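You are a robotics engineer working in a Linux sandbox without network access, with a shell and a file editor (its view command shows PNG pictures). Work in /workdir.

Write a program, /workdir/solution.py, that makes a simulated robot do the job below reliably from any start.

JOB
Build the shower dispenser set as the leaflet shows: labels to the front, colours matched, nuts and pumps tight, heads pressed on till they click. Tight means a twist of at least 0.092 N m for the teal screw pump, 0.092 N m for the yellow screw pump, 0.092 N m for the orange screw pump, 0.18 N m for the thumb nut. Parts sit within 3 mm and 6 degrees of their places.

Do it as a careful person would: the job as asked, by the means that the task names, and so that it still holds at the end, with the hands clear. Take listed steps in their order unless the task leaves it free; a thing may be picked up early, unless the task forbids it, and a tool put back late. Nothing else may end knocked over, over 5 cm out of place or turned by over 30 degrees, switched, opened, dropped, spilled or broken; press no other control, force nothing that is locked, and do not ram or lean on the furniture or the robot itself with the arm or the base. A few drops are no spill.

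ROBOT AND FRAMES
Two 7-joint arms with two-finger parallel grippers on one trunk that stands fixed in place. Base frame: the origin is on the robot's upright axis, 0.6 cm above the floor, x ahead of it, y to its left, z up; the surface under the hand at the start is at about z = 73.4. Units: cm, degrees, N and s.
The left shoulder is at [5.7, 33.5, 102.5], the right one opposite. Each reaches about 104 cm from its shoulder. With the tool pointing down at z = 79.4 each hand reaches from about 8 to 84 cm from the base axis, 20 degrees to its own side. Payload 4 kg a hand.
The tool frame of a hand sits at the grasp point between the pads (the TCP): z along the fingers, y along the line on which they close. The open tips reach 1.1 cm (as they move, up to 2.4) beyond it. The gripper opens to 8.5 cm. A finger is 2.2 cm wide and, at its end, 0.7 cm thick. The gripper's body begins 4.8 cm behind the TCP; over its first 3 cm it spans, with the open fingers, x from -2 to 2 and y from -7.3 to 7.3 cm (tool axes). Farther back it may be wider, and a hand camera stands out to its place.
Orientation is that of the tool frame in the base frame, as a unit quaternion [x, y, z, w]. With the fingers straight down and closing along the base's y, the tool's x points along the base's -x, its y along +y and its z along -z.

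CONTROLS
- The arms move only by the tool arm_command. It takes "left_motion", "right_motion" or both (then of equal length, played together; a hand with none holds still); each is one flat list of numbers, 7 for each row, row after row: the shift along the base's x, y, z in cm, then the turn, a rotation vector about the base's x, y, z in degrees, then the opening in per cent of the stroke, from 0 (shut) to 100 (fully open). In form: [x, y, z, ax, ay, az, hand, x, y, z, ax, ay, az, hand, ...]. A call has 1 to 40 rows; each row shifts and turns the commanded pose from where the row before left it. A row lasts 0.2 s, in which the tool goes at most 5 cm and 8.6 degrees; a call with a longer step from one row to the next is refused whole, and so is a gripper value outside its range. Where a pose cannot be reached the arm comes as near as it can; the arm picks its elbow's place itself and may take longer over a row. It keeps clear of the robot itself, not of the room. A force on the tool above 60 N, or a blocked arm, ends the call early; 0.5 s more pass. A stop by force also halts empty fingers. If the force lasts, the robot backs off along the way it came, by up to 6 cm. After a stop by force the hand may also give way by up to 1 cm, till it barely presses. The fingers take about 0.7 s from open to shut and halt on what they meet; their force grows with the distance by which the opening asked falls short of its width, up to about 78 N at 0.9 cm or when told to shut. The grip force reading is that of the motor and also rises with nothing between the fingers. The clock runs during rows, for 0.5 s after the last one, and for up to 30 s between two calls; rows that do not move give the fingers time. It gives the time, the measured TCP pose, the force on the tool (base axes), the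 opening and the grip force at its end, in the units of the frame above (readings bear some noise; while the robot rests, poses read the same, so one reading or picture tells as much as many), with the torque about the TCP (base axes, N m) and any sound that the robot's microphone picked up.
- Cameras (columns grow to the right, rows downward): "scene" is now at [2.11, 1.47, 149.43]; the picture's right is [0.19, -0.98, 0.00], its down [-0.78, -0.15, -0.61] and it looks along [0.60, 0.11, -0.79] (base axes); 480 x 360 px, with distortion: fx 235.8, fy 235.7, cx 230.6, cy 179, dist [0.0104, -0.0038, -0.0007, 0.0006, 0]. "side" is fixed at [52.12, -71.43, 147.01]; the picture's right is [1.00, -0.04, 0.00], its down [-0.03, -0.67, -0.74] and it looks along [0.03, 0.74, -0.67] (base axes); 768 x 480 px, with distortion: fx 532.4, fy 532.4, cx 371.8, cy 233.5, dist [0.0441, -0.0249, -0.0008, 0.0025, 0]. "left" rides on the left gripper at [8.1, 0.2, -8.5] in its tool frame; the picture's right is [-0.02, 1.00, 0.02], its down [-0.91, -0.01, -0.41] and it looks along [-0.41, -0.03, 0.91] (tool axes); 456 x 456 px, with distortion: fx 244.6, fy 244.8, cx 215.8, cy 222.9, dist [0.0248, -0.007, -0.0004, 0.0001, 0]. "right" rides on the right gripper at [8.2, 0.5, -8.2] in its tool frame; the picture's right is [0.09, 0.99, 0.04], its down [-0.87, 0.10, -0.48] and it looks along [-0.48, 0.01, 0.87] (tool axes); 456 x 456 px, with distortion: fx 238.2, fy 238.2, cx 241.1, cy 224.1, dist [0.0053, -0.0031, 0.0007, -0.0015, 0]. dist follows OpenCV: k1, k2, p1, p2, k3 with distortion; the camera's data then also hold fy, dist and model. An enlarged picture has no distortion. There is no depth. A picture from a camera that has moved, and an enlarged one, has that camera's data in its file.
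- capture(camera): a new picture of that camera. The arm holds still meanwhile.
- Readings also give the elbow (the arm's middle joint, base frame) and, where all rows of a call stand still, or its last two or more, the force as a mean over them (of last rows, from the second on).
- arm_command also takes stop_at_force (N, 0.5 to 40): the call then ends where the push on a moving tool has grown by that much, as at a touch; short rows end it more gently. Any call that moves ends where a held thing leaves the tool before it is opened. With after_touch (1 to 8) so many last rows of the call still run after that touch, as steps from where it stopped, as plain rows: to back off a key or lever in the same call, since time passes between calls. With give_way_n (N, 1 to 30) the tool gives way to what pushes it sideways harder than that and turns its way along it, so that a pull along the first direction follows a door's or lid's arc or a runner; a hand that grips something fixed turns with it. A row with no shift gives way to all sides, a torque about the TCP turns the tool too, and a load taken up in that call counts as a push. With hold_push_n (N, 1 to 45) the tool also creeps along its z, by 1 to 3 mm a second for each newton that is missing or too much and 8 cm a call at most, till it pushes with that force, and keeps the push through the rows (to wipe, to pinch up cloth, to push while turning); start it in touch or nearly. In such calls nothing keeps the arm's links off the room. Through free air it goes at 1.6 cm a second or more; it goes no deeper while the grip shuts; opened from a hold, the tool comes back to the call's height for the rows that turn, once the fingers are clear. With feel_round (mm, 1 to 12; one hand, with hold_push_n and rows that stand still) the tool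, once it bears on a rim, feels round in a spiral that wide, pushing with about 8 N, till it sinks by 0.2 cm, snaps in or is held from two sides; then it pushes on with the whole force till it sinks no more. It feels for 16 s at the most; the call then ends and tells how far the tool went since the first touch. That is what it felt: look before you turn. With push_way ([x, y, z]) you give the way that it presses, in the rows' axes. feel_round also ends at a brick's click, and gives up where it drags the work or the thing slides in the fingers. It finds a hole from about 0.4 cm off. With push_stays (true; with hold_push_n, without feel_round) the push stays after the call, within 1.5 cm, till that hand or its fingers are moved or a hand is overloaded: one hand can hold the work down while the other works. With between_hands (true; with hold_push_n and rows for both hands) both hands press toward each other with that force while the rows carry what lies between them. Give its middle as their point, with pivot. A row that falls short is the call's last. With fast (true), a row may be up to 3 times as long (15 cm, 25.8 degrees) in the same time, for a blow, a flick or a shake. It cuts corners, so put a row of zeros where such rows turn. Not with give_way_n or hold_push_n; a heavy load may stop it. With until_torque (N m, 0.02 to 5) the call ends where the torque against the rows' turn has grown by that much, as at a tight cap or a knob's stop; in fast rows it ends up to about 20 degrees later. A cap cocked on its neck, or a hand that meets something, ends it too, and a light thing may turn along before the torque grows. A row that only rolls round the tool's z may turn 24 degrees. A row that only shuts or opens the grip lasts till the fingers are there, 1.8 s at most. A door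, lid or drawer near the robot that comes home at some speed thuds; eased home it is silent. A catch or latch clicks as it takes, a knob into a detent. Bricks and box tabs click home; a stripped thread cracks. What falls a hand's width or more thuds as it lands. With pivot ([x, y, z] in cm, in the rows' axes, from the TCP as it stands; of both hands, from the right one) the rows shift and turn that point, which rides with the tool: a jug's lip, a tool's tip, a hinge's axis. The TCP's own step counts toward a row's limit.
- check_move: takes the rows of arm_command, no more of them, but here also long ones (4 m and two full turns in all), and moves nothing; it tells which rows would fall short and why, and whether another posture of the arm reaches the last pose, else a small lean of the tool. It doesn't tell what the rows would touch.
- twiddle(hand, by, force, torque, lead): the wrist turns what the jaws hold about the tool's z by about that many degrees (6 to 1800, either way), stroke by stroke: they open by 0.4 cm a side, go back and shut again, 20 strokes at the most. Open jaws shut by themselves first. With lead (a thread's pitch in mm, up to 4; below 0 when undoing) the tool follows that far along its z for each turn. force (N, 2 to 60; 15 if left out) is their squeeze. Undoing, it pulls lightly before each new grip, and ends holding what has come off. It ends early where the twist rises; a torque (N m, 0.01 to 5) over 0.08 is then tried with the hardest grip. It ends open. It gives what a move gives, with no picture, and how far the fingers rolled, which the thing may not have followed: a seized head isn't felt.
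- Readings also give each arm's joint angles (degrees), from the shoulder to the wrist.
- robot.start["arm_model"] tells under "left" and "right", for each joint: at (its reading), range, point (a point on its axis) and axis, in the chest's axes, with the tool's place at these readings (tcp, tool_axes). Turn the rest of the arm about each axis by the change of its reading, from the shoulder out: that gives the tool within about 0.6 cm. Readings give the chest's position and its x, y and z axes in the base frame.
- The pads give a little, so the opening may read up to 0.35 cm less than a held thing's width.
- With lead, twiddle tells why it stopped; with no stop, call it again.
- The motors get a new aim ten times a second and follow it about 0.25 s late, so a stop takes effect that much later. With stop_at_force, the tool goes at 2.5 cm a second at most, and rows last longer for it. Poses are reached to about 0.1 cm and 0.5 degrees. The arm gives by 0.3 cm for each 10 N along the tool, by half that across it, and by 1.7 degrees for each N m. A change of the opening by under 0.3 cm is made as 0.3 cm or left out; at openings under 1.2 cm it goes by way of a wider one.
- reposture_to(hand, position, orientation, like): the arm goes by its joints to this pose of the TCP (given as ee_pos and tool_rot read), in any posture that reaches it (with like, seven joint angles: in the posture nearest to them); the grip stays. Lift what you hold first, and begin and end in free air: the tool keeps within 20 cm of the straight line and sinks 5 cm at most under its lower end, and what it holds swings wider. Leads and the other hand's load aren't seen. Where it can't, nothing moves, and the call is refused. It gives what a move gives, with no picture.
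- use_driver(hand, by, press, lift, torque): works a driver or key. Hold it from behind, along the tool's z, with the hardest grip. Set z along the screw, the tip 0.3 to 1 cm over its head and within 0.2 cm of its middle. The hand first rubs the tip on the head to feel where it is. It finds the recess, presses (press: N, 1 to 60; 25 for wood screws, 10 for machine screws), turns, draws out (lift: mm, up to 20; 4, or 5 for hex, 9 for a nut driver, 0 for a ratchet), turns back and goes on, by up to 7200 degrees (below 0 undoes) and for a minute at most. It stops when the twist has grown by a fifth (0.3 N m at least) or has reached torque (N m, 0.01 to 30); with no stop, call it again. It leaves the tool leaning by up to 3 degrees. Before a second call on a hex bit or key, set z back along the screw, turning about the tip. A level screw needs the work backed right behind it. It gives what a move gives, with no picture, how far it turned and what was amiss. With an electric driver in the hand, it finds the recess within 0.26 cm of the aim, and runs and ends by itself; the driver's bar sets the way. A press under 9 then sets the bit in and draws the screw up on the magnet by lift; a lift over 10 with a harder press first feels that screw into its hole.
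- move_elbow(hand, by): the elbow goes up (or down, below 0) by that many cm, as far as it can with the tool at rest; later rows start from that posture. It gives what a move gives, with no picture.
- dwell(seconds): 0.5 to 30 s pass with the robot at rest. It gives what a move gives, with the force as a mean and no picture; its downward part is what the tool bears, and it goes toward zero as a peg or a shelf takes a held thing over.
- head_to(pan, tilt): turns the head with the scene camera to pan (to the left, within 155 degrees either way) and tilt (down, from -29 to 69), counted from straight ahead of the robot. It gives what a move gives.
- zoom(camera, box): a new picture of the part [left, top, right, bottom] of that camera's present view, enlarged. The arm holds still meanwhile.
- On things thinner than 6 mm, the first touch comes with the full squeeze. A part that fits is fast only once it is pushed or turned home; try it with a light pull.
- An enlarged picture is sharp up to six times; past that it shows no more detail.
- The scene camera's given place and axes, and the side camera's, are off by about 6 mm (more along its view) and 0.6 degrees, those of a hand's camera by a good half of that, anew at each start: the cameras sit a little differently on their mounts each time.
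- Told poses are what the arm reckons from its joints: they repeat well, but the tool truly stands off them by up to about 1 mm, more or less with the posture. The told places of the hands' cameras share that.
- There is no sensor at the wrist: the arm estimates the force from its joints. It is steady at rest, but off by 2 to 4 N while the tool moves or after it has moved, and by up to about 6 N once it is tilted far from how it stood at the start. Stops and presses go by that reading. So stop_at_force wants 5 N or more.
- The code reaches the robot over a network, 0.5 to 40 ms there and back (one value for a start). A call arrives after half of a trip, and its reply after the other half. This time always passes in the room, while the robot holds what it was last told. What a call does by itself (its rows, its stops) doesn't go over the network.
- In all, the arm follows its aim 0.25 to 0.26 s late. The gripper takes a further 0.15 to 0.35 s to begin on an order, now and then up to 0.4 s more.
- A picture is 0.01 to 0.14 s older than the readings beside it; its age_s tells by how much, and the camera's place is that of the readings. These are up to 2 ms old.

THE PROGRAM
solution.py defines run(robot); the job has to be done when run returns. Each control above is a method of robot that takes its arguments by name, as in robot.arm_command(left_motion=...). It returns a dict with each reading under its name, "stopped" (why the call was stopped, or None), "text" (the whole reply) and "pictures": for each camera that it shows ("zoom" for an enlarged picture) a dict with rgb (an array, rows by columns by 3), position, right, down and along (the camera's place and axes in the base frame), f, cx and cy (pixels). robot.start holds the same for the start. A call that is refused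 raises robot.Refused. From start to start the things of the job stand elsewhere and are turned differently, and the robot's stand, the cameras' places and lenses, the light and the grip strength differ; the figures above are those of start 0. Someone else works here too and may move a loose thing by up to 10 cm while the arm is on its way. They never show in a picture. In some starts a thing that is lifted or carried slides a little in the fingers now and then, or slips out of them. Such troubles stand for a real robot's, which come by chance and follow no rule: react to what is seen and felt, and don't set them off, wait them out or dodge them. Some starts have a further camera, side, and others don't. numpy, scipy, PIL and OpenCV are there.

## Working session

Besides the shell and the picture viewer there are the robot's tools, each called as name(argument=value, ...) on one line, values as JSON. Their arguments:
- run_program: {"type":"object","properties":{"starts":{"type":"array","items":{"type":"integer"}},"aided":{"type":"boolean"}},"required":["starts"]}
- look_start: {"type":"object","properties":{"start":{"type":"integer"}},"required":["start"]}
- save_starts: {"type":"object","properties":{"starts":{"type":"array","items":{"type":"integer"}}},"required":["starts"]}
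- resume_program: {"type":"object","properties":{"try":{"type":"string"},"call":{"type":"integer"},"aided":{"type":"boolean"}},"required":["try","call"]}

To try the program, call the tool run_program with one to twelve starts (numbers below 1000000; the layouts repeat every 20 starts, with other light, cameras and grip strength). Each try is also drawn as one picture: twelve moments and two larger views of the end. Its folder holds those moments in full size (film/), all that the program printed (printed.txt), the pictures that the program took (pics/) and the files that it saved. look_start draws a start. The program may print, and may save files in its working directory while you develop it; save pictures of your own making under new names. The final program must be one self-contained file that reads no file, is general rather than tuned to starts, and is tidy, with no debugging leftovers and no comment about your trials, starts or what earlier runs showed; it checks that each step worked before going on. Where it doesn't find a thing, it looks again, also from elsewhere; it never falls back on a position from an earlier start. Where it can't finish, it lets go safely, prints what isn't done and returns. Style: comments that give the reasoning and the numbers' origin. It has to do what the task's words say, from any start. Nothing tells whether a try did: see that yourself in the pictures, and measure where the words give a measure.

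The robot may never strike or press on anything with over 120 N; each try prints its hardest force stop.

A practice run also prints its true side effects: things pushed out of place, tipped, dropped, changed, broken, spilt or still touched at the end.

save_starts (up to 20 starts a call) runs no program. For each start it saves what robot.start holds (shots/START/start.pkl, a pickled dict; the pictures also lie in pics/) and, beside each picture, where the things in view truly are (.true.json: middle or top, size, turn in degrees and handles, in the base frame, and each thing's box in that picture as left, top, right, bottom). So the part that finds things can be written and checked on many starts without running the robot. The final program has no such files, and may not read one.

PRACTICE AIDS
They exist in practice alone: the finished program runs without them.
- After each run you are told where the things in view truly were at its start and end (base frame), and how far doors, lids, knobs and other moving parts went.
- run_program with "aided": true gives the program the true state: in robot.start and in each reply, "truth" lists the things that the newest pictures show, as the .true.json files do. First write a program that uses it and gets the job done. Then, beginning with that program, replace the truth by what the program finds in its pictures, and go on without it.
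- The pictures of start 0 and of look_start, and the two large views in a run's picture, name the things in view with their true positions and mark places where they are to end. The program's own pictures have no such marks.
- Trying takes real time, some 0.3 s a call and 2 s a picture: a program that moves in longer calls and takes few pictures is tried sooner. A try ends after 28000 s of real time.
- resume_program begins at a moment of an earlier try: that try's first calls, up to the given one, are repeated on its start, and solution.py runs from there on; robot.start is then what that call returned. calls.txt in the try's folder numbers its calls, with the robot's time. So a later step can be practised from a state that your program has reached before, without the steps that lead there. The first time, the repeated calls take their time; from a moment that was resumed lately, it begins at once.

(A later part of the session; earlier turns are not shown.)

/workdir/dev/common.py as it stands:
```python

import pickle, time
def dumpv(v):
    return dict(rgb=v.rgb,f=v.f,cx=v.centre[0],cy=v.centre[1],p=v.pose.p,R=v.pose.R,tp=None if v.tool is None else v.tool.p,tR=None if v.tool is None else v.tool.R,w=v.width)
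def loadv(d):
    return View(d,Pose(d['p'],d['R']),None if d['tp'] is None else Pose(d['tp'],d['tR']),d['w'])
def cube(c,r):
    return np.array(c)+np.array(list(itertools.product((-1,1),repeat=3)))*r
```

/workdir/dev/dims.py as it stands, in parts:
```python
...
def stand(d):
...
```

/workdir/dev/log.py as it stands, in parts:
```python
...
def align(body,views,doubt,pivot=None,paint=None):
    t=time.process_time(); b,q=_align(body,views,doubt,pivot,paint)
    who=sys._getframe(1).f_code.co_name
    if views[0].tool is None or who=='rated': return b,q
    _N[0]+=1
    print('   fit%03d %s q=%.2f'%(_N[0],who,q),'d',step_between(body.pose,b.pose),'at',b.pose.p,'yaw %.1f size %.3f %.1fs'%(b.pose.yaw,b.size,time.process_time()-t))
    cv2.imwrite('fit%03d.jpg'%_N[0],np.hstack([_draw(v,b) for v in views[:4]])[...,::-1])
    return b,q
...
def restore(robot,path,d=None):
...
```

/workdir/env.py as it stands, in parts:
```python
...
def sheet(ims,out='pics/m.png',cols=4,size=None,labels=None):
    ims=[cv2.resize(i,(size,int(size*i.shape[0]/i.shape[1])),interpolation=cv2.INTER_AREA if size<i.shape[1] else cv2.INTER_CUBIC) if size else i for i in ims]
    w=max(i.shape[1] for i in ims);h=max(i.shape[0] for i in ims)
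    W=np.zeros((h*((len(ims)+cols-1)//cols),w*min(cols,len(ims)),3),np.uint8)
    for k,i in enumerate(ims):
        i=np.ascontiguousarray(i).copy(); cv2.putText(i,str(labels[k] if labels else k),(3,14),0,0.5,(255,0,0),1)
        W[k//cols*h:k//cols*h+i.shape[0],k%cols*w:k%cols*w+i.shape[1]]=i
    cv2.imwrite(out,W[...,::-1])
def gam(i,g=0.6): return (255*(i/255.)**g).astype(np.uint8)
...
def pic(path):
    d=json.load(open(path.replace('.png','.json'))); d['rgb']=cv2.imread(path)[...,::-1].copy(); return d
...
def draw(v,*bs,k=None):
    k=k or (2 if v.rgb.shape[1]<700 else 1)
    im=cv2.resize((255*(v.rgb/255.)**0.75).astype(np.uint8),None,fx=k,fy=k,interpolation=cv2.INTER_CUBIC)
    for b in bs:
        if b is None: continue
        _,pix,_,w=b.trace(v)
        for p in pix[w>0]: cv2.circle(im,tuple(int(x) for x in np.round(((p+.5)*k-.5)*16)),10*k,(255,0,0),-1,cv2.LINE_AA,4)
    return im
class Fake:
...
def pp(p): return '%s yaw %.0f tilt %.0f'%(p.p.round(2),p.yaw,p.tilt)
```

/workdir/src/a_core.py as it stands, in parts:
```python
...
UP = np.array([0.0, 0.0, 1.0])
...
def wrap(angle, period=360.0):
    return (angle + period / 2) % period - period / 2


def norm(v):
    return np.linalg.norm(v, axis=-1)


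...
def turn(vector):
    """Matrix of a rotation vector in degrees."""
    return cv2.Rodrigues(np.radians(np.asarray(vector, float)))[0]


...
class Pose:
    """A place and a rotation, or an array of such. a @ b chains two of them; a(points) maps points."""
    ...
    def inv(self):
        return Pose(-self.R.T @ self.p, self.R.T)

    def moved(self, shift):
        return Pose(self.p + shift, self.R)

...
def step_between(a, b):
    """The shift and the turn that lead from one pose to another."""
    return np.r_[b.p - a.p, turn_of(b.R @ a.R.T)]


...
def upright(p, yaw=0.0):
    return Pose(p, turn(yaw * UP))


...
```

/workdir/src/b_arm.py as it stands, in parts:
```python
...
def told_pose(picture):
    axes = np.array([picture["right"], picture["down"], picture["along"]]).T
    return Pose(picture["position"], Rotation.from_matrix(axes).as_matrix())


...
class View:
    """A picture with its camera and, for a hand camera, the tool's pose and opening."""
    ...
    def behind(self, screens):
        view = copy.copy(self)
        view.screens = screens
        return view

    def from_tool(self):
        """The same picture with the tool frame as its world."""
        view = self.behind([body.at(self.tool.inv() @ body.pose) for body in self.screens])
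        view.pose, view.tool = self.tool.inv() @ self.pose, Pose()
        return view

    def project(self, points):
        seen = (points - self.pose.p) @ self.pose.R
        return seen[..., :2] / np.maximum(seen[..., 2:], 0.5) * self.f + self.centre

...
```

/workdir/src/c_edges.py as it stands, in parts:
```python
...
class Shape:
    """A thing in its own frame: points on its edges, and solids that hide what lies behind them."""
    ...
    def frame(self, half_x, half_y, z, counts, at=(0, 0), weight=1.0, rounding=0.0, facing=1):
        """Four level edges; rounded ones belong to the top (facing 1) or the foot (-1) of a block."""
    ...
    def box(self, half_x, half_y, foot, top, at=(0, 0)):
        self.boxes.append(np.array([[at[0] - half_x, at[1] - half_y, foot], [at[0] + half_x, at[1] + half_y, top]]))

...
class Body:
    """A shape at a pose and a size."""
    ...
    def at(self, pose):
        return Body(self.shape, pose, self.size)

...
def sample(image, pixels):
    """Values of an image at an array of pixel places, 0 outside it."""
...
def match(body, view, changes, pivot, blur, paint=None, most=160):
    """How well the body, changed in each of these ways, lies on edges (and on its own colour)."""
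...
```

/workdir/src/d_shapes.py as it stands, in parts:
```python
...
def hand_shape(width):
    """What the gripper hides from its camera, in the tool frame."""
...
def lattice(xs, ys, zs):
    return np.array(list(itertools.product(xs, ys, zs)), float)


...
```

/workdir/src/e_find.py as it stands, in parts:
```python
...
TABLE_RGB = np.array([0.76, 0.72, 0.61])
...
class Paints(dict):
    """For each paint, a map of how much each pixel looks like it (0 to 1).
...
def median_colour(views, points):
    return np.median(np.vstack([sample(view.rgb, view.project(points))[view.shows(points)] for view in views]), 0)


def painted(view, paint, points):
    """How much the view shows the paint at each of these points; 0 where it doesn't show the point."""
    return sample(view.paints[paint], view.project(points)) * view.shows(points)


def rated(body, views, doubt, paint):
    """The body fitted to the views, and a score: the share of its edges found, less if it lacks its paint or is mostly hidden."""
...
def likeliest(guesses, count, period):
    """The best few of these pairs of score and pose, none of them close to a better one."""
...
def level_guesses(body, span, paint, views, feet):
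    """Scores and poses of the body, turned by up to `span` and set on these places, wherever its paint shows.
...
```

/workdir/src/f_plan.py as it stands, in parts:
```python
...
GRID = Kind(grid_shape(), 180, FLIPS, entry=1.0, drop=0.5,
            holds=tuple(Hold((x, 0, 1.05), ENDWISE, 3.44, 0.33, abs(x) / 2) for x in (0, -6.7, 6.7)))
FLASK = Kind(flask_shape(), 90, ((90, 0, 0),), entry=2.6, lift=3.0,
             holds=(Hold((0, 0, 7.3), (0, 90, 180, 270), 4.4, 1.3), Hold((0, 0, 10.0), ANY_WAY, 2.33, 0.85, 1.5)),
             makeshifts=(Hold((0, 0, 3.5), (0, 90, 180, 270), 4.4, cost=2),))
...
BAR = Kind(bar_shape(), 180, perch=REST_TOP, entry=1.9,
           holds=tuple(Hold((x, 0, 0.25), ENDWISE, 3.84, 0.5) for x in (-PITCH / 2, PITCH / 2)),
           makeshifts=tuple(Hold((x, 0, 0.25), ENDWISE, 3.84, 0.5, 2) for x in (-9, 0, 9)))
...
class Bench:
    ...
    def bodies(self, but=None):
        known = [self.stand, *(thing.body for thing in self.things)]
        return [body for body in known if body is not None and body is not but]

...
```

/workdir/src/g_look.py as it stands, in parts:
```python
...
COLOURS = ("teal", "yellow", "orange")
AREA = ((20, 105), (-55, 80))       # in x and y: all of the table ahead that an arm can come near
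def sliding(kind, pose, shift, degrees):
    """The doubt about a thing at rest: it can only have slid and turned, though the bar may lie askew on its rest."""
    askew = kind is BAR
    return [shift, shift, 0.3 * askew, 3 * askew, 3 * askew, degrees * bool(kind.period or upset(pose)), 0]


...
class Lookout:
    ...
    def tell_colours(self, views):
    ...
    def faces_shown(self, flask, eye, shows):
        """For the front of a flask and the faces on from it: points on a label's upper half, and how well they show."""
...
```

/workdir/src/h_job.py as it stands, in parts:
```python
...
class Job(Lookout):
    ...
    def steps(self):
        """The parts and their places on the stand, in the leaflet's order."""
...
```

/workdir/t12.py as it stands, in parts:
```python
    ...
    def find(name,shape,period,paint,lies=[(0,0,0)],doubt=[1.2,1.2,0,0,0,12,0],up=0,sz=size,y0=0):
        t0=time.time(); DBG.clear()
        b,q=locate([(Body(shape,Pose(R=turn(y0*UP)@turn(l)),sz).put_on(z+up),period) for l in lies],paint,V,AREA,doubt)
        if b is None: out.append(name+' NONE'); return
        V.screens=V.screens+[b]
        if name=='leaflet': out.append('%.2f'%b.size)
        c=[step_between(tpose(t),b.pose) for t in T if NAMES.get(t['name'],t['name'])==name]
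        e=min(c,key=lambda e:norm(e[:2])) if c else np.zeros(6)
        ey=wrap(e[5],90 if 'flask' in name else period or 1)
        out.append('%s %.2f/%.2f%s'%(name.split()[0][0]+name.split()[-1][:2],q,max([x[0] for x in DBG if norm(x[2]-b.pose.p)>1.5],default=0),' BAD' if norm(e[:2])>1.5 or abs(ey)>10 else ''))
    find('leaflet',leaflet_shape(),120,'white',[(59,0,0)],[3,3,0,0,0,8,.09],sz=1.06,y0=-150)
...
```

```bash
cd /workdir && dmesg 2>/dev/null | grep -i "out of memory" | tail -3 | cut -c1-200; grep -a -o "lock bar([01]) [0-9.-]*" runs/024_start110/log.txt | head -8 | tr '\n' ';'; echo; ./lg2 024_start110 "saved orange_flask" "saved sb3" 200 | grep -v genexpr | cut -c1-170 | (head -8; echo ...; tail -14); echo; grep -a -o "lock bar([01]) [0-9.-]*" runs/024_start113/log.txt | head -3 | tr '\n' ';';  ./lg2 024_start113 "saved teal_flask" "saved sb1" 200 | grep -v "genexpr\|look q\|see_load" | cut -c1-170; grep -a "SETBACK" runs/024_start113/log.txt | head -1 | cut -c1-500;  ./lg2 024_start113 "saved orange_pump" "saved teal_head" 200 | grep -v "genexpr"
```

```text
lock bar(0) 0.28;lock bar(1) 0.30;lock bar(1) 0.05;lock bar(0) 0.00;lock bar(1) 0.15;lock bar(0) 0.14;lock bar(1) 0.21;lock bar(0) 0.14;
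== saved orange_flask call 200 t 345.2
lock bar(1) 0.05; lock bar(0) 0.00; best 0.05; inspect fit057 lock bar None
lock bar(1) 0.15; lock bar(0) 0.14; best -0.05; inspect fit058 lock bar None
lock bar(1) 0.21; lock bar(0) 0.14; best 0.14; inspect fit059 lock bar None
lock bar(1) 0.14; lock bar(0) 0.10; best 0.37; inspect fit060 lock bar [ 69.37 -16.13 75.84] yaw -87 tilt 86
lock bar(1) 0.20; lock bar(0) 0.13; best 0.00; inspect fit061 lock bar None
lock bar(1) 0.29; lock bar(0) 0.71; best 0.29; inspect fit062 lock bar [46.24 25.16 74.28] yaw 122 tilt 5
lock bar(1) 0.31; lock bar(0) 0.78; best 0.29; inspect fit063 lock bar None
...

lock bar(0) 0.26;lock bar(1) 0.27;lock bar(1) 0.03;== saved teal_flask call 125 t 232.9
yellow flask(1) 0.52; best 0.52; inspect fit034 yellow flask [37.45 17.73 74.67] yaw 21 tilt 0
 votes [-0.09 -0.02 -0. -0. ] [0.43, 0.55, -0.0, -0.0]
 votes [-0. 0.07 -0.1 -0. ] [-0.0, 0.54, 0.44, -0.0]
 votes [-0. 0.12 -0.04 -0. ] [-0.0, 0.43, 0.36, -0.0]
plan yellow flask left cost 0.0 w 4.7 lean 0 to [52.69 4.86 75.65] yaw -101 tilt 0
 route [(37, 17, 11), (37, 17, 17), (45, 2, 17), (52, 4, 17), (52, 4, 13)]
 lower True [-0.01 0. 0.02 -0.16 -0.01 -0.1 ] [-1.7 0.2 1.6]
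 votes [-0. -0. -0. -0.25] [-0.0, -0.0, -0.0, 0.27]
 votes [-0.18 0. -0. -0. ] [0.41, 0.0, -0.0, -0.0]
check yellow flask True [-0.01 0.06 0.06] yaw 1 tilt 0
== saved yellow_flask call 172 t 308.5
 votes [ 0.51 -0. -0. -0.47] [0.51, -0.0, -0.0, 0.47]
plan orange flask left cost 0.0 w 4.7 lean 0 to [51.4 -1.63 75.65] yaw -101 tilt 0
 route [(55, 36, 11), (55, 36, 26), (51, -1, 26), (51, -1, 13)]
 lower True [ 0.04 0.06 0.02 0.02 0.02 -0.09] [-0.8 1. 0.8]
 votes [-0. -0.27 -0. -0. ] [-0.0, 0.27, -0.0, -0.0]
 votes [ 0.4 0. -0. -0. ] [0.4, 0.0, -0.0, -0.0]
check orange flask True [0.03 0.05 0.04] yaw -0 tilt 0
== saved orange_flask call 203 t 358.2
lock bar(1) 0.03; lock bar(0) 0.00; best 0.03; inspect fit057 lock bar None
lock bar(1) 0.05; lock bar(0) 0.03; best 0.05; inspect fit058 lock bar None
lock bar(1) 0.00; lock bar(0) 0.00; best 0.00; inspect fit059 lock bar None
lock bar(1) 0.16; lock bar(0) 0.07; best 0.07; inspect fit060 lock bar None
UNWIND right [ 20. 42.9 -72.6 95.2 42.6 74.7 99.5] [ 15.1 11.2 4.5 80.9 -0.7 87.7 -10.6]
lock bar(1) 0.16; lock bar(0) 0.05; best 0.05; inspect fit061 lock bar None
lock bar(1) 0.19; lock bar(0) 0.21; best 0.00; inspect fit062 lock bar None
lock bar(1) 0.20; lock bar(0) 0.20; best 0.06; inspect fit063 lock bar None
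UNWIND left [-33.9 40.3 -69.7 96.4 39.5 72.1 115.3] [ 16.4 11.3 6.2 80.9 -1. 87.7 -10.3]
lock bar(1) 0.61; lock bar(0) 0.61; best 0.40; inspect fit064 lock bar [47.28 39.96 75.59] yaw -71 tilt 29
lock bar(1) 0.41; lock bar(0) 0.82; best 0.50; inspect fit065 lock bar [47.28 40.04 75.73] yaw -71 tilt 33
plan lock bar right cost 7.2 w 4.1 lean 33 to [50. 26. 74.6] yaw -150 tilt 0
== saved sb1 call 273 t 629.0
SETBACK   File "solution.py", line 299, in send     reply = self.link.call("arm_command", **{f"{self.side}_motion": flat}, **options)   File "solution.py", line 2214, in _logged     r=_call(self,name,**a); _CALLS[0]+=1   File "solution.py", line 159, in call     raise Setback(f"{name} was refused: {refusal}") from None 
== saved orange_pump call 1114 t 2775.8
plan teal head left cost 0.2 w 2.2 lean 0 to [53.98 11.41 88.42] yaw -101 tilt 0
 fit184 look q=0.76 d [ 0.06 -0.16 0. 0. 0. 5.03] at [ 44.55 -19.55 74.6 ] yaw 119.2 0.2s
 fit185 look q=0.62 d [-0.06 -0.06 0. 0. 0. 0.16] at [ 44.49 -19.61 74.6 ] yaw 119.4 0.1s
 route [(44, -19, 4), (44, -19, 7), (39, -4, 12), (53, 11, 18)]
 fit186 see_load q=0.46 d [-0.03 -0.06 -0.07 0. 1.2 2.02] at [-0.02 -0.01 2.61] yaw 92.0 0.1s
 #1134 t=2809 {'stop_at_force': 5} l [54.15, 11.47, 91.77] F [-1.4, 0.0, -0.5] M [0.15, -0.24, 0.08] w 2.24 91.3 stopped in row 11 (left hand): force
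 #1140 t=2815 {} l [54.14, 11.39, 91.02] F [-3.5, 1.4, 26.6] M [0.12, -0.2, 0.21] w 2.24 91.5 heard: snap
 press True [-0.04 -0.08 0.02 -0.1 -0.25 0.24] [0. 0.6 1. ]
check teal head True [0.06 0.01 0.02] yaw -2 tilt 0
== saved teal_head call 1150 t 2824.9
```

```bash
cd /workdir && python - <<'E'
from env import *
R='runs/024_start113/'
rd=lambda f:cv2.imread(f)[...,::-1]
a=rd(R+'fit004.jpg'); b=rd('runs/024_start110/fit004.jpg')
ims=[a[200:900,300:1000],b[200:900,300:1000],rd(R+'fit035.jpg'),rd(R+'fit037.jpg'),rd(R+'fit185.jpg'),rd(R+'fit186.jpg'),rd(R+'fit192.jpg')[:,:912],rd('runs/024_start107/fit016.jpg')]
print([i.shape for i in ims])
sheet(ims,cols=4,size=480)
E
```

```text
[(499, 700, 3), (503, 700, 3), (912, 912, 3), (912, 912, 3), (912, 912, 3), (912, 912, 3), (912, 912, 3), (912, 912, 3)]
```

View /workdir/pics/m.png

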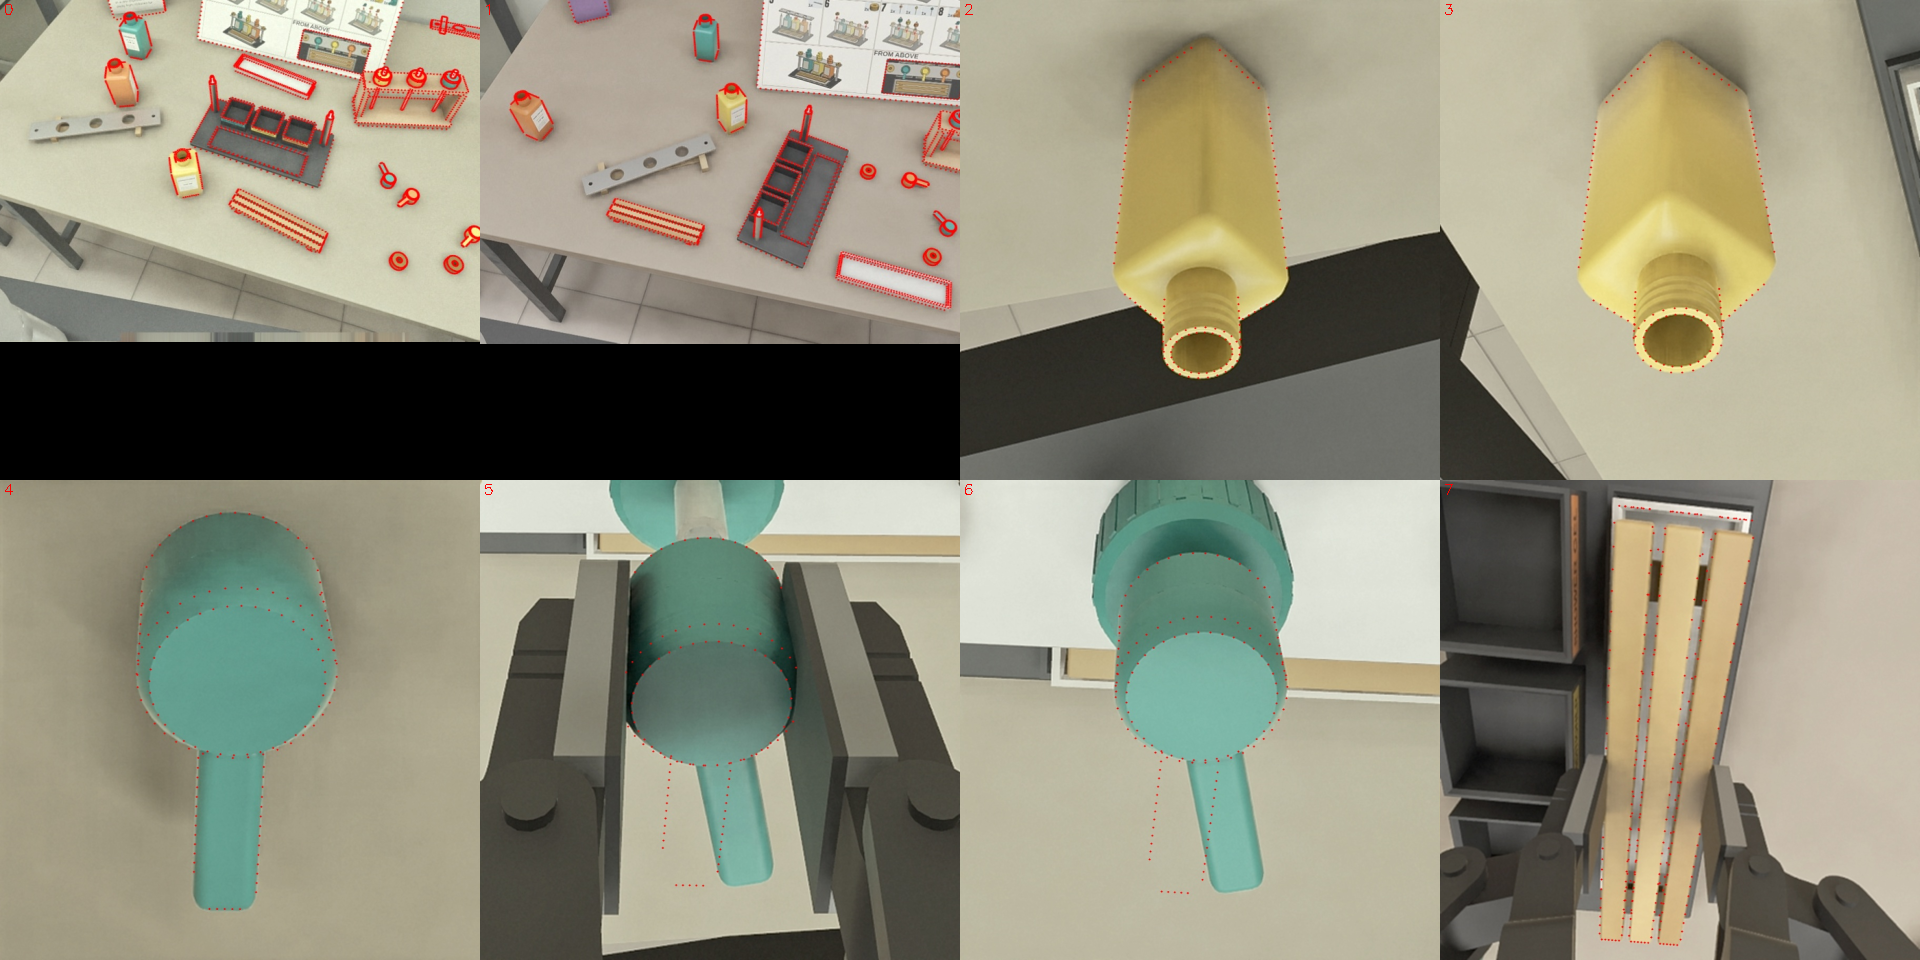

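```bash
cd /workdir && grep -a "fit01[678]" runs/024_start107/log.txt | cut -c1-150; cat > t26.py <<'E'
from env import *
rows=[]
for f in sorted(glob.glob('runs/02[134]*/state_ready.pkl')):
    d=os.path.dirname(f); job=restore(Fake(),f); b=job.bench; v=loadv(pickle.load(open(sorted(glob.glob(d+'/over*.pkl'))[0],'rb')))
    bar=job.things['lock bar']
    if '110' in d: bar.body=Body(BAR.shape,upright([46,25.1,74.75],123),b.stand.size)
    if '113' in d: bar.body=Body(BAR.shape,upright([47.2,39.9,75.95],-72),b.stand.size)
    c={'table':median_colour([v], lattice(range(45, 80, 2), range(-25, 50, 2), [b.table])),'stand':median_colour([v],b.stand(b.stand.shape.core))}
    for t in b.things:
        if t.body is not None: c[t.name]=median_colour([v],t.body(t.body.shape.core))
    rows.append((d[5:],c))
pickle.dump(rows,open('cols.pkl','wb'))
hsv=lambda c:cv2.cvtColor(np.float32(c)[None,None],cv2.COLOR_RGB2HSV)[0,0]
for n,c in rows: print(n,*[c[k].astype(int) for k in('table','leaflet','stand','drip dish','lock bar')],hsv(c['lock bar']*TABLE_RGB/c['table']).round(2))
for ref in ('table','leaflet','none'):
    print(ref)
    for k in ('table','stand','leaflet','drip dish','lock bar','yellow flask','yellow head','yellow pump','orange flask','teal flask','first thumb nut','bamboo grid','rack'):
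        g=lambda c:TABLE_RGB/c['table'] if ref=='table' else (1/c[ref] if ref!='none' else np.ones(3))*0.76/(c['table']/(c[ref] if ref!='none' else 1)).max()
        H=np.array([hsv(c[k]*g(c)) for n,c in rows]); print('  %s h%.0f-%.0f s%.2f-%.2f v%.2f-%.2f'%(k,*np.array([H.min(0),H.max(0)]).T.ravel()),end=';')
    print()
E
python t26.py
```

```text
   fit016 see_load q=0.65 d [ 0.25  0.03 -0.09  0.29 -0.46  0.17] at [ 0.29 -0.01  2.91] yaw -179.9 size 0.965 0.1s
   fit017 <genexpr> q=0.65 d [ 0.01 -0.01 -0.03  0.15  0.2  -0.01] at [ 0.3  -0.02  2.88] yaw -179.9 size 0.965 0.1s
   fit018 <genexpr> q=0.62 d [-0.25  0.01  0.05 -0.01  0.83 -0.1 ] at [ 0.05 -0.    2.96] yaw -180.0 size 0.965 0.2s
021_start1 [197 182 154] [227 215 204] [84 82 80] [227 217 207] [189 182 173] [47.51  0.06  0.73]
021_start2 [179 169 151] [205 201 202] [69 69 71] [193 193 196] [173 171 176] [49.19  0.03  0.73]
021_start32 [187 179 149] [214 222 203] [66 69 65] [214 223 207] [157 165 152] [97.11  0.06  0.66]
021_start6 [179 165 151] [218 215 218] [74 75 77] [215 214 218] [167 165 166] [68.45  0.07  0.72]
023_start43 [170 163 129] [215 215 192] [68 71 65] [202 203 183] [162 164 145] [60.21  0.06  0.73]
023_start48 [174 162 135] [225 225 217] [76 77 77] [200 200 195] [186 185 180] [124.59   0.01   0.82]
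024_start100 [206 179 162] [216 207 196] [71 69 68] [212 207 198] [161 153 143] [76.41  0.13  0.62]
024_start104 [162 158 137] [203 206 198] [66 68 69] [207 211 205] [155 157 151] [47.13  0.08  0.73]
024_start105 [150 145 121] [195 199 184] [57 60 60] [190 195 186] [130 134 127] [76.03  0.04  0.67]
024_start107 [166 152 135] [219 211 202] [69 68 68] [217 211 205] [182 177 171] [64.78  0.08  0.84]
024_start110 [158 146 130] [220 218 210] [76 76 75] [187 186 181] [153 150 145] [63.98  0.08  0.74]
024_start113 [183 180 148] [240 246 224] [81 83 78] [223 231 213] [178 176 158] [36.57  0.12  0.74]
024_start117 [195 182 164] [235 232 225] [75 76 75] [211 209 207] [169 164 158] [51.65  0.11  0.66]
024_start118 [191 175 148] [227 220 209] [74 73 73] [220 213 208] [169 165 155] [66.27  0.06  0.68]
table
  table h44-44 s0.20-0.20 v0.76-0.76;  stand h33-201 s0.01-0.08 v0.28-0.38;  leaflet h39-112 s0.02-0.11 v0.83-1.08;  drip dish h41-150 s0.02-0.10 v0.82-1.00;  lock bar h37-125 s0.01-0.13 v0.62-0.84;  yellow flask h46-55 s0.46-0.64 v0.72-0.95;  yellow head h50-59 s0.48-0.58 v0.84-1.07;  yellow pump h50-59 s0.47-0.57 v0.77-1.03;  orange flask h23-33 s0.57-0.70 v0.68-0.91;  teal flask h164-180 s0.37-0.51 v0.47-0.63;  first thumb nut h38-44 s0.53-0.67 v0.55-0.70;  bamboo grid h38-47 s0.39-0.47 v0.74-0.94;  rack h33-44 s0.31-0.42 v0.65-0.86;
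leaflet
  table h18-48 s0.12-0.20 v0.76-0.76;  stand h195-246 s0.03-0.10 v0.28-0.38;  leaflet h0-0 s0.00-0.00 v0.80-1.06;  drip dish h201-242 s0.01-0.03 v0.81-1.02;  lock bar h16-321 s0.00-0.05 v0.60-0.85;  yellow flask h46-55 s0.42-0.61 v0.72-0.95;  yellow head h47-57 s0.44-0.56 v0.84-1.07;  yellow pump h47-57 s0.44-0.54 v0.77-1.03;  orange flask h23-32 s0.55-0.69 v0.68-0.91;  teal flask h172-188 s0.37-0.52 v0.48-0.63;  first thumb nut h34-44 s0.50-0.64 v0.55-0.70;  bamboo grid h36-45 s0.34-0.43 v0.74-0.94;  rack h30-41 s0.26-0.38 v0.65-0.86;
none
  table h23-55 s0.15-0.24 v0.76-0.76;  stand h0-255 s0.01-0.08 v0.26-0.37;  leaflet h30-345 s0.01-0.10 v0.80-1.06;  drip dish h25-255 s0.02-0.10 v0.78-0.99;  lock bar h33-336 s0.01-0.12 v0.60-0.84;  yellow flask h45-57 s0.46-0.62 v0.72-0.95;  yellow head h44-58 s0.45-0.61 v0.84-1.07;  yellow pump h44-57 s0.48-0.57 v0.77-1.03;  orange flask h22-32 s0.59-0.72 v0.68-0.91;  teal flask h161-180 s0.36-0.52 v0.47-0.63;  first thumb nut h32-46 s0.52-0.67 v0.55-0.70;  bamboo grid h35-48 s0.35-0.48 v0.74-0.94;  rack h31-44 s0.32-0.43 v0.65-0.86;
```

```bash
cd /workdir && cat > t27.py <<'E'
from env import *
for d,p,yaw in (('runs/024_start110',[46,25.1,74.75],123),('runs/024_start113',[47.2,39.9,75.95],-72)):
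    job=restore(Fake(),d+'/state_ready.pkl'); b=job.bench; v=loadv(pickle.load(open(sorted(glob.glob(d+'/over*.pkl'))[0],'rb')))
    v.paints=Paints(v.rgb, median_colour([v], lattice(range(45, 80, 2), range(-25, 50, 2), [b.table])))
    bar=job.things['lock bar']; bar.body=None; v=v.behind(b.bodies()); body=Body(BAR.shape,upright(p,yaw),b.stand.size)
    print('true',rated(body,[v],sliding(BAR,body.pose,1.3,12),'grey')[1],v.edges.grain)
    G=sorted(level_guesses(body.at(Pose()),180,'grey',[v],functools.partial(b.feet,AREA,1.4)),key=lambda g:-g[0])
    print([(k,round(float(s),2)) for k,(s,q) in enumerate(G) if norm(q.p-p)<2 and abs(wrap(q.yaw-yaw,180))<10][:3],G[0][0])
    for q in likeliest(G,12,180): print('  ',pp(q),end='')
    print()
E
python t27.py
```

```text
true 0.6808971020204376 2.036666989326477
[(120, 0.71), (134, 0.71), (135, 0.71)] 0.7873992314913867
   [99.79 40.5  74.76] yaw 86 tilt 0   [99.79 36.88 74.76] yaw 86 tilt 0   [99.79 33.25 74.76] yaw 86 tilt 0   [99.79 23.58 74.76] yaw 95 tilt 0   [ 97.37 -53.79  74.76] yaw 86 tilt 0   [99.79 29.62 74.76] yaw 86 tilt 0   [98.58 18.74 74.76] yaw 86 tilt 0   [98.58 15.12 74.76] yaw 86 tilt 0   [69.56 -4.23 74.76] yaw 95 tilt 0   [ 98.58 -45.33  74.76] yaw 77 tilt 0   [101.    44.13  74.76] yaw 77 tilt 0   [45.39 24.79 74.76] yaw 129 tilt 0
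true 0.5209695596264067 2.7597919702529907
[(187, 0.66), (256, 0.64), (617, 0.6)] 0.7564682824931688
   [ 89.06 -51.02  76.  ] yaw 86 tilt 0   [ 90.38 -40.39  76.  ] yaw 86 tilt 0   [ 91.71 -36.41  76.  ] yaw 77 tilt 0   [70.46  8.74 76.  ] yaw 60 tilt 0   [ 90.38 -44.38  76.  ] yaw 86 tilt 0   [ 89.06 -55.    76.  ] yaw 86 tilt 0   [70.46 12.73 76.  ] yaw 60 tilt 0   [ 91.71 -32.42  76.  ] yaw 77 tilt 0   [74.45 11.4  76.  ] yaw 77 tilt 0   [104.99 -27.11  76.  ] yaw 172 tilt 0   [99.68 41.94 76.  ] yaw 103 tilt 0   [ 91.71 -48.36  76.  ] yaw 86 tilt 0
```

```bash
cd /workdir && python - <<'E'
from env import *
R='runs/024_start107/'
rd=lambda f:cv2.imread(R+f)[...,::-1]
ims=[]
for f in ('fit015.jpg','fit016.jpg','fit018.jpg'):
    a=rd(f); ims.append(np.vstack([a[0:250,290:650],a[730:912,290:650]]))
sheet(ims,cols=3,size=600)
E
```

```text
(no output)
```

View /workdir/pics/m.png

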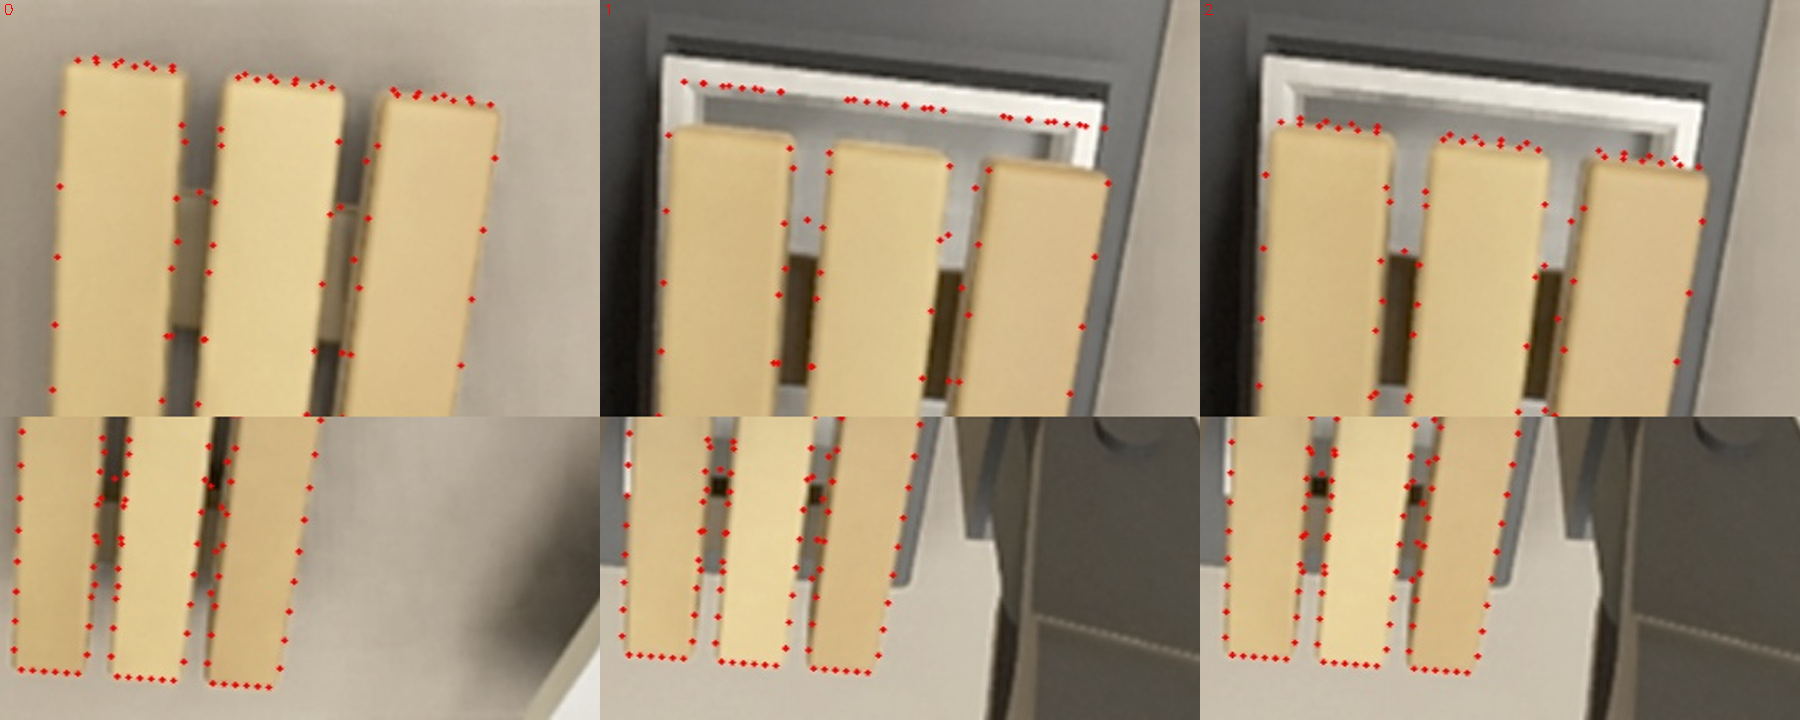

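```bash
cd /workdir && cat > fits.py <<'E'
from env import *
import re
def fits_of(d,who,parts):
    """yield (n, part name, view, logged position, yaw, following line) for single-view fits"""
    job=restore(Fake(),d+'/state_ready.pkl'); P=sorted(glob.glob(d+'/pics/*zoom.png'))
    sm=lambda a:cv2.resize(a,(24,24),interpolation=cv2.INTER_AREA).astype(float)
    T=None; L=open(d+'/log.txt',errors='ignore').read().split('\n'); names=[n for n,_ in job.steps()]; k=0
    for i,l in enumerate(L):
        if l.startswith('== saved') and l.split()[2].replace('_',' ') in names: k=names.index(l.split()[2].replace('_',' '))+1
        m=re.match(r'\s+fit(\d+) (\S+) q=(\S+) d \[(.*?)\] at \[(.*?)\] yaw (\S+)',l)
        if not m or m[2]!=who or k>13 or names[k].split()[-1] not in parts: continue
        if T is None: T=np.array([sm(gam(cv2.imread(p),.75)) for p in P])
        p=pic(P[np.argmin(abs(T-sm(cv2.imread(f'{d}/fit{m[1]}.jpg'))).sum((1,2,3)))]); told=told_pose(p)
        side=[x.split(' cost')[0].split()[-1] for x in L[:i] if x.startswith('plan')][-1]; arm=job.arms[side=='right']
        yield int(m[1]),job.things[names[k]],View(p,told@arm.correction,told@arm.told_mount.inv(),8.5),np.array(m[5].split(),float),float(m[6]),np.array(m[4].split(),float),L[i+1],job
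RUNS=[os.path.dirname(f) for f in sorted(glob.glob('runs/0*/state_ready.pkl')) if f[5:8] in('019','021') or f[5:8]>'023']
E
cat > t28.py <<'E'
from fits import *
S=[]
for d in RUNS:
    for n,part,v,p,yaw,dd,nxt,job in fits_of(d,'see_load',['grid']):
        v.screens=[Body(hand_shape(3.44*job.bench.stand.size),v.tool)]; v=v.from_tool()
        S.append((d[5:],n,v,Pose(p-dd[:3],turn(round(yaw/180)*180*UP)@np.diag([1.,-1,-1])),job.bench.stand.size))
def gs(L=8.29,ne=6,nb=4,bw=.56):
    shape = Shape(lattice(np.linspace(-7.8, 7.8, 9), (-1.248, 0, 1.248), [1.3]))
    for y in (-1.248, 0, 1.248):
        shape.frame(L, 0.47, 1.33, (20, ne), (0, y))
        shape.frame(L, 0.47, 0.42, (14, 4), (0, y), 0.4)
        shape.box(L, 0.47, 0.42, 1.33, (0, y))
    for x in (-6.73, 6.73):
        shape.frame(0.56, 1.77, 0.02, (4, 8), (x, 0), 0.5)
        shape.box(0.56, 1.77, 0, 0.42, (x, 0))
        for y in (-.624,.624): shape.frame(bw,0.06,0.42,(0,nb),(x,y))
    return shape
for name,sh in (('old',GRID.shape),('new',gs()),('L',gs(8.25)),('L2',gs(8.25,8,6))):
    out=[]
    for d,n,v,pose,size in S:
        b,q=align(Body(sh,pose,size),[v],[.2,.2,.05,1,2,2,0],[0,0,1.5])
        alt=max(align(Body(sh,pose.moved([s,0,0]),size),[v],[.03,.1,.05,1,2,1,0],[0,0,1.5])[1] for s in(-.5,-.3,.3,.5))
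        out.append('%.2f:%.2f/%.2f'%((b.pose.p-pose.p)[0],q,alt))
    print(name,' '.join(out).replace('0.','.'))
E
python t28.py
cat > t29.py <<'E'
from fits import *
R=[]
for d in RUNS:
    for n,part,v,p,yaw,dd,nxt,job in fits_of(d,'look',['flask']):
        if 'votes' not in nxt: continue
        b,q=align(Body(FLASK.shape,upright(p,yaw),job.bench.stand.size),[v],[1,1,0,0,0,4,0]); v.screens=[Body(hand_shape(8.5),v.tool)]
        job.tell_colours([v]); H=v.paints.hsv
        for k,(pts,f) in enumerate(job.faces_shown(b,v.pose.p,v.shows)):
            if f>0:
                face=b.at(b.pose@upright((0,0,0),90*k)); ref=face(np.vstack([lattice(np.linspace(-1.1,1.1,5),[-2.21],[8.1])]))
                a,r,c=(np.median(sample(H,v.project(x)),0) for x in (pts,ref,b(lattice((-1.3,1.3),(-1.3,1.3),[8.98]))))
                R.append((d[5:],n,part.paint,f,a[1],r[1],c[1],painted(v,part.paint,pts).mean()))
for c in COLOURS:
    X=sorted([r for r in R if r[2]==c],key=lambda r:r[4]/r[5]); print(c,' '.join('%.2f/%.2f'%(r[4],r[5]) for r in X).replace('0.','.'))
E
python t29.py
```

```text
old .02:.62/.64 .19:.76/.76 .10:.69/.70 .02:.71/.65 .00:.71/.70 .24:.72/.71 .05:.64/.69 .06:.68/.68 .12:.66/.63 .09:.69/.60 .00:.62/.65 .07:.63/.65 .01:.67/.60 .17:.67/.69
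new .03:.53/.54 .19:.68/.65 .10:.58/.60 .03:.64/.55 .00:.64/.62 .17:.64/.62 .10:.64/.60 .07:.63/.62 .10:.48/.52 .08:.60/.51 .01:.60/.57 .08:.59/.57 .01:.61/.57 .18:.59/.61
L .05:.59/.55 .23:.65/.64 .13:.63/.60 .06:.68/.57 .03:.63/.61 .15:.68/.63 .10:.61/.59 .10:.66/.66 .07:.60/.52 .05:.65/.50 .03:.58/.56 .10:.57/.57 .05:.62/.57 .20:.62/.59
L2 .05:.57/.53 .17:.63/.62 .13:.61/.58 .06:.66/.54 .03:.61/.60 .15:.68/.61 .10:.60/.57 .10:.66/.65 .07:.60/.48 .05:.66/.48 .03:.57/.55 .10:.56/.55 .05:.61/.56 .20:.61/.57
teal .08/.50 .07/.43 .08/.50 .14/.45 .14/.44 .15/.43 .16/.46 .15/.43 .17/.46 .21/.46 .18/.39 .18/.37 .20/.32 .30/.36 .39/.45 .38/.44 .21/.23 .34/.38 .39/.44 .39/.43 .38/.42 .46/.51 .40/.43 .31/.34 .29/.32 .47/.51 .41/.44 .44/.47 .41/.43 .45/.48 .43/.45 .33/.34 .39/.41 .45/.47 .48/.49 .50/.52 .48/.50 .50/.51 .48/.49 .49/.50 .41/.42 .42/.15
yellow .01/.56 .04/.56 .07/.61 .09/.61 .09/.61 .09/.60 .10/.59 .10/.59 .11/.65 .13/.66 .17/.60 .19/.61 .23/.51 .44/.51 .35/.38 .54/.58 .58/.60 .55/.57 .59/.62 .56/.58 .57/.58 .58/.59 .59/.61 .60/.61 .59/.60 .58/.59 .57/.58 .65/.66 .56/.57 .58/.59 .59/.59 .66/.67 .63/.63 .62/.62 .59/.60 .59/.60 .40/.40 .55/.54 .58/.57 .61/.61 .61/.59 .64/.62
orange .07/.66 .08/.71 .10/.65 .13/.71 .12/.68 .12/.67 .15/.66 .13/.59 .15/.62 .15/.62 .16/.66 .16/.62 .31/.53 .67/.73 .59/.63 .59/.63 .67/.71 .64/.68 .68/.70 .63/.65 .65/.67 .67/.69 .66/.68 .64/.65 .60/.61 .67/.69 .65/.66 .63/.64 .61/.62 .59/.60 .70/.71 .62/.62 .65/.66 .67/.68 .68/.69 .64/.64 .65/.65 .69/.69 .65/.65 .53/.53
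```

```bash
cd /workdir && python - <<'E'
s=open('t28.py').read(); s=s[:s.index("for name,sh in")]
s+='''
for name,sh in (('old',GRID.shape),('L2',gs(8.25,8,6)),('L3',gs(8.22,8,6))):
  for sl in (0,.35,-.35):
    out=[]
    for d,n,v,pose,size in S:
        k,kq=align(Body(sh,pose.moved([sl,0,0]),size),[v],[0,.2,.05,1,1,2,0],[0,0,1.5])
        b,q=align(k,[v],[.5,.1,.5,1,8,2,0],[0,0,1.5])
        out.append('%.2f:%+.2f'%((b.pose.p-pose.p)[0],q-kq))
    print(name,sl,' '.join(out).replace('0.','.'))
'''
open('t28.py','w').write(s)
E
python t28.py
```

```text
old 0 .15:+.06 .19:+.11 .35:+.09 .02:+.02 .00:+.00 .12:+.08 .26:+.07 .06:+.14 .14:+.14 .09:+.01 .00:-.00 .19:+.02 .01:+.01 .27:+.09
old 0.35 .02:+.04 .19:+.09 .35:+.03 .02:+.09 .00:+.09 .24:+.07 .26:+.08 .06:+.16 .14:+.08 .09:+.12 -.06:+.05 .08:-.01 .01:+.09 .17:+.05
old -0.35 .15:+.11 .19:+.18 .10:+.11 .02:+.11 .00:+.08 .24:+.15 .10:+.14 .06:+.21 .14:+.20 .09:+.13 .01:+.06 .18:+.09 .16:+.09 .27:+.12
L2 0 .06:+.11 .17:+.14 .14:+.13 .06:+.17 .03:+.04 .15:+.17 .10:+.13 .10:+.36 .08:+.12 .05:+.17 .04:+.02 .10:+.09 .05:+.11 .21:+.17
L2 0.35 .06:+.22 .17:+.07 .14:+.12 .06:+.18 .03:+.10 .15:+.17 .10:+.10 .10:+.17 .08:+.17 .05:+.21 .04:+.13 .10:+.12 .05:+.14 .21:+.12
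L2 -0.35 .06:+.17 .17:+.19 .14:+.13 .06:+.22 .03:+.13 .15:+.21 .10:+.17 .10:+.30 .08:+.27 .05:+.22 .04:+.14 .10:+.14 .05:+.17 .21:+.18
L3 0 .07:+.10 .19:+.16 .16:+.14 .08:+.12 .06:-.00 .44:+.12 .11:+.13 .12:+.35 .10:+.06 .06:+.10 .02:+.02 .05:+.11 .07:+.10 .22:+.14
L3 0.35 .07:+.19 .19:+.05 .16:+.15 .08:+.12 .06:-.00 .18:+.14 .11:+.04 .12:+.02 .10:+.14 .06:+.12 .03:+.06 .05:+.11 .07:+.16 .22:+.02
L3 -0.35 .07:+.14 .19:+.21 .16:+.13 .08:+.16 .06:+.10 .17:+.20 .11:+.17 .12:+.23 .10:+.21 .06:+.14 .03:+.13 .06:+.12 .07:+.17 .22:+.14
```

```bash
cd /workdir && python - <<'E'
s=open('t28.py').read(); s=s[:s.index("for name,sh in")]
s+='''
ims=[]; sh=gs(8.25,8,6)
for i in (1,5,13,7):
        d,n,v,pose,size=S[i]
        k,kq=align(Body(sh,pose,size),[v],[0,.2,.05,1,1,2,0],[0,0,1.5])
        b,q=align(k,[v],[.5,.1,.5,1,8,2,0],[0,0,1.5]); print(d,size,step_between(pose,b.pose),q)
        for x in (k,b):
            a=draw(v,x); c=(v.project(x([[8,0,1],[-8,0,1]]))*2).astype(int); c=c[np.argsort(c[:,1])]; a=np.pad(a,((100,100),(0,0),(0,0)))
            ims.append(np.vstack([a[c[0,1]+40:c[0,1]+290,c[0,0]-160:c[0,0]+160],a[c[1,1]-40:c[1,1]+140,c[1,0]-160:c[1,0]+160]]))
sheet(ims,cols=4,size=400)
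'''
open('t28.py','w').write(s)
E
python t28.py
```

```text
019_start2 0.9972136857544887 [ 0.167  0.064  0.034  0.179 -0.001 -0.   ] 0.6308241777655401
021_start32 0.9648858487051966 [ 0.155  0.015 -0.063 -0.326  0.062 -0.129] 0.6799955425267468
024_start118 1.0517086132989544 [ 0.206 -0.003 -0.073  0.212 -0.111 -0.092] 0.6157936177733175
024_start100 0.9690698475837374 [ 0.096 -0.045 -0.082 -0.406 -7.356 -0.108] 0.6628378838840128
```

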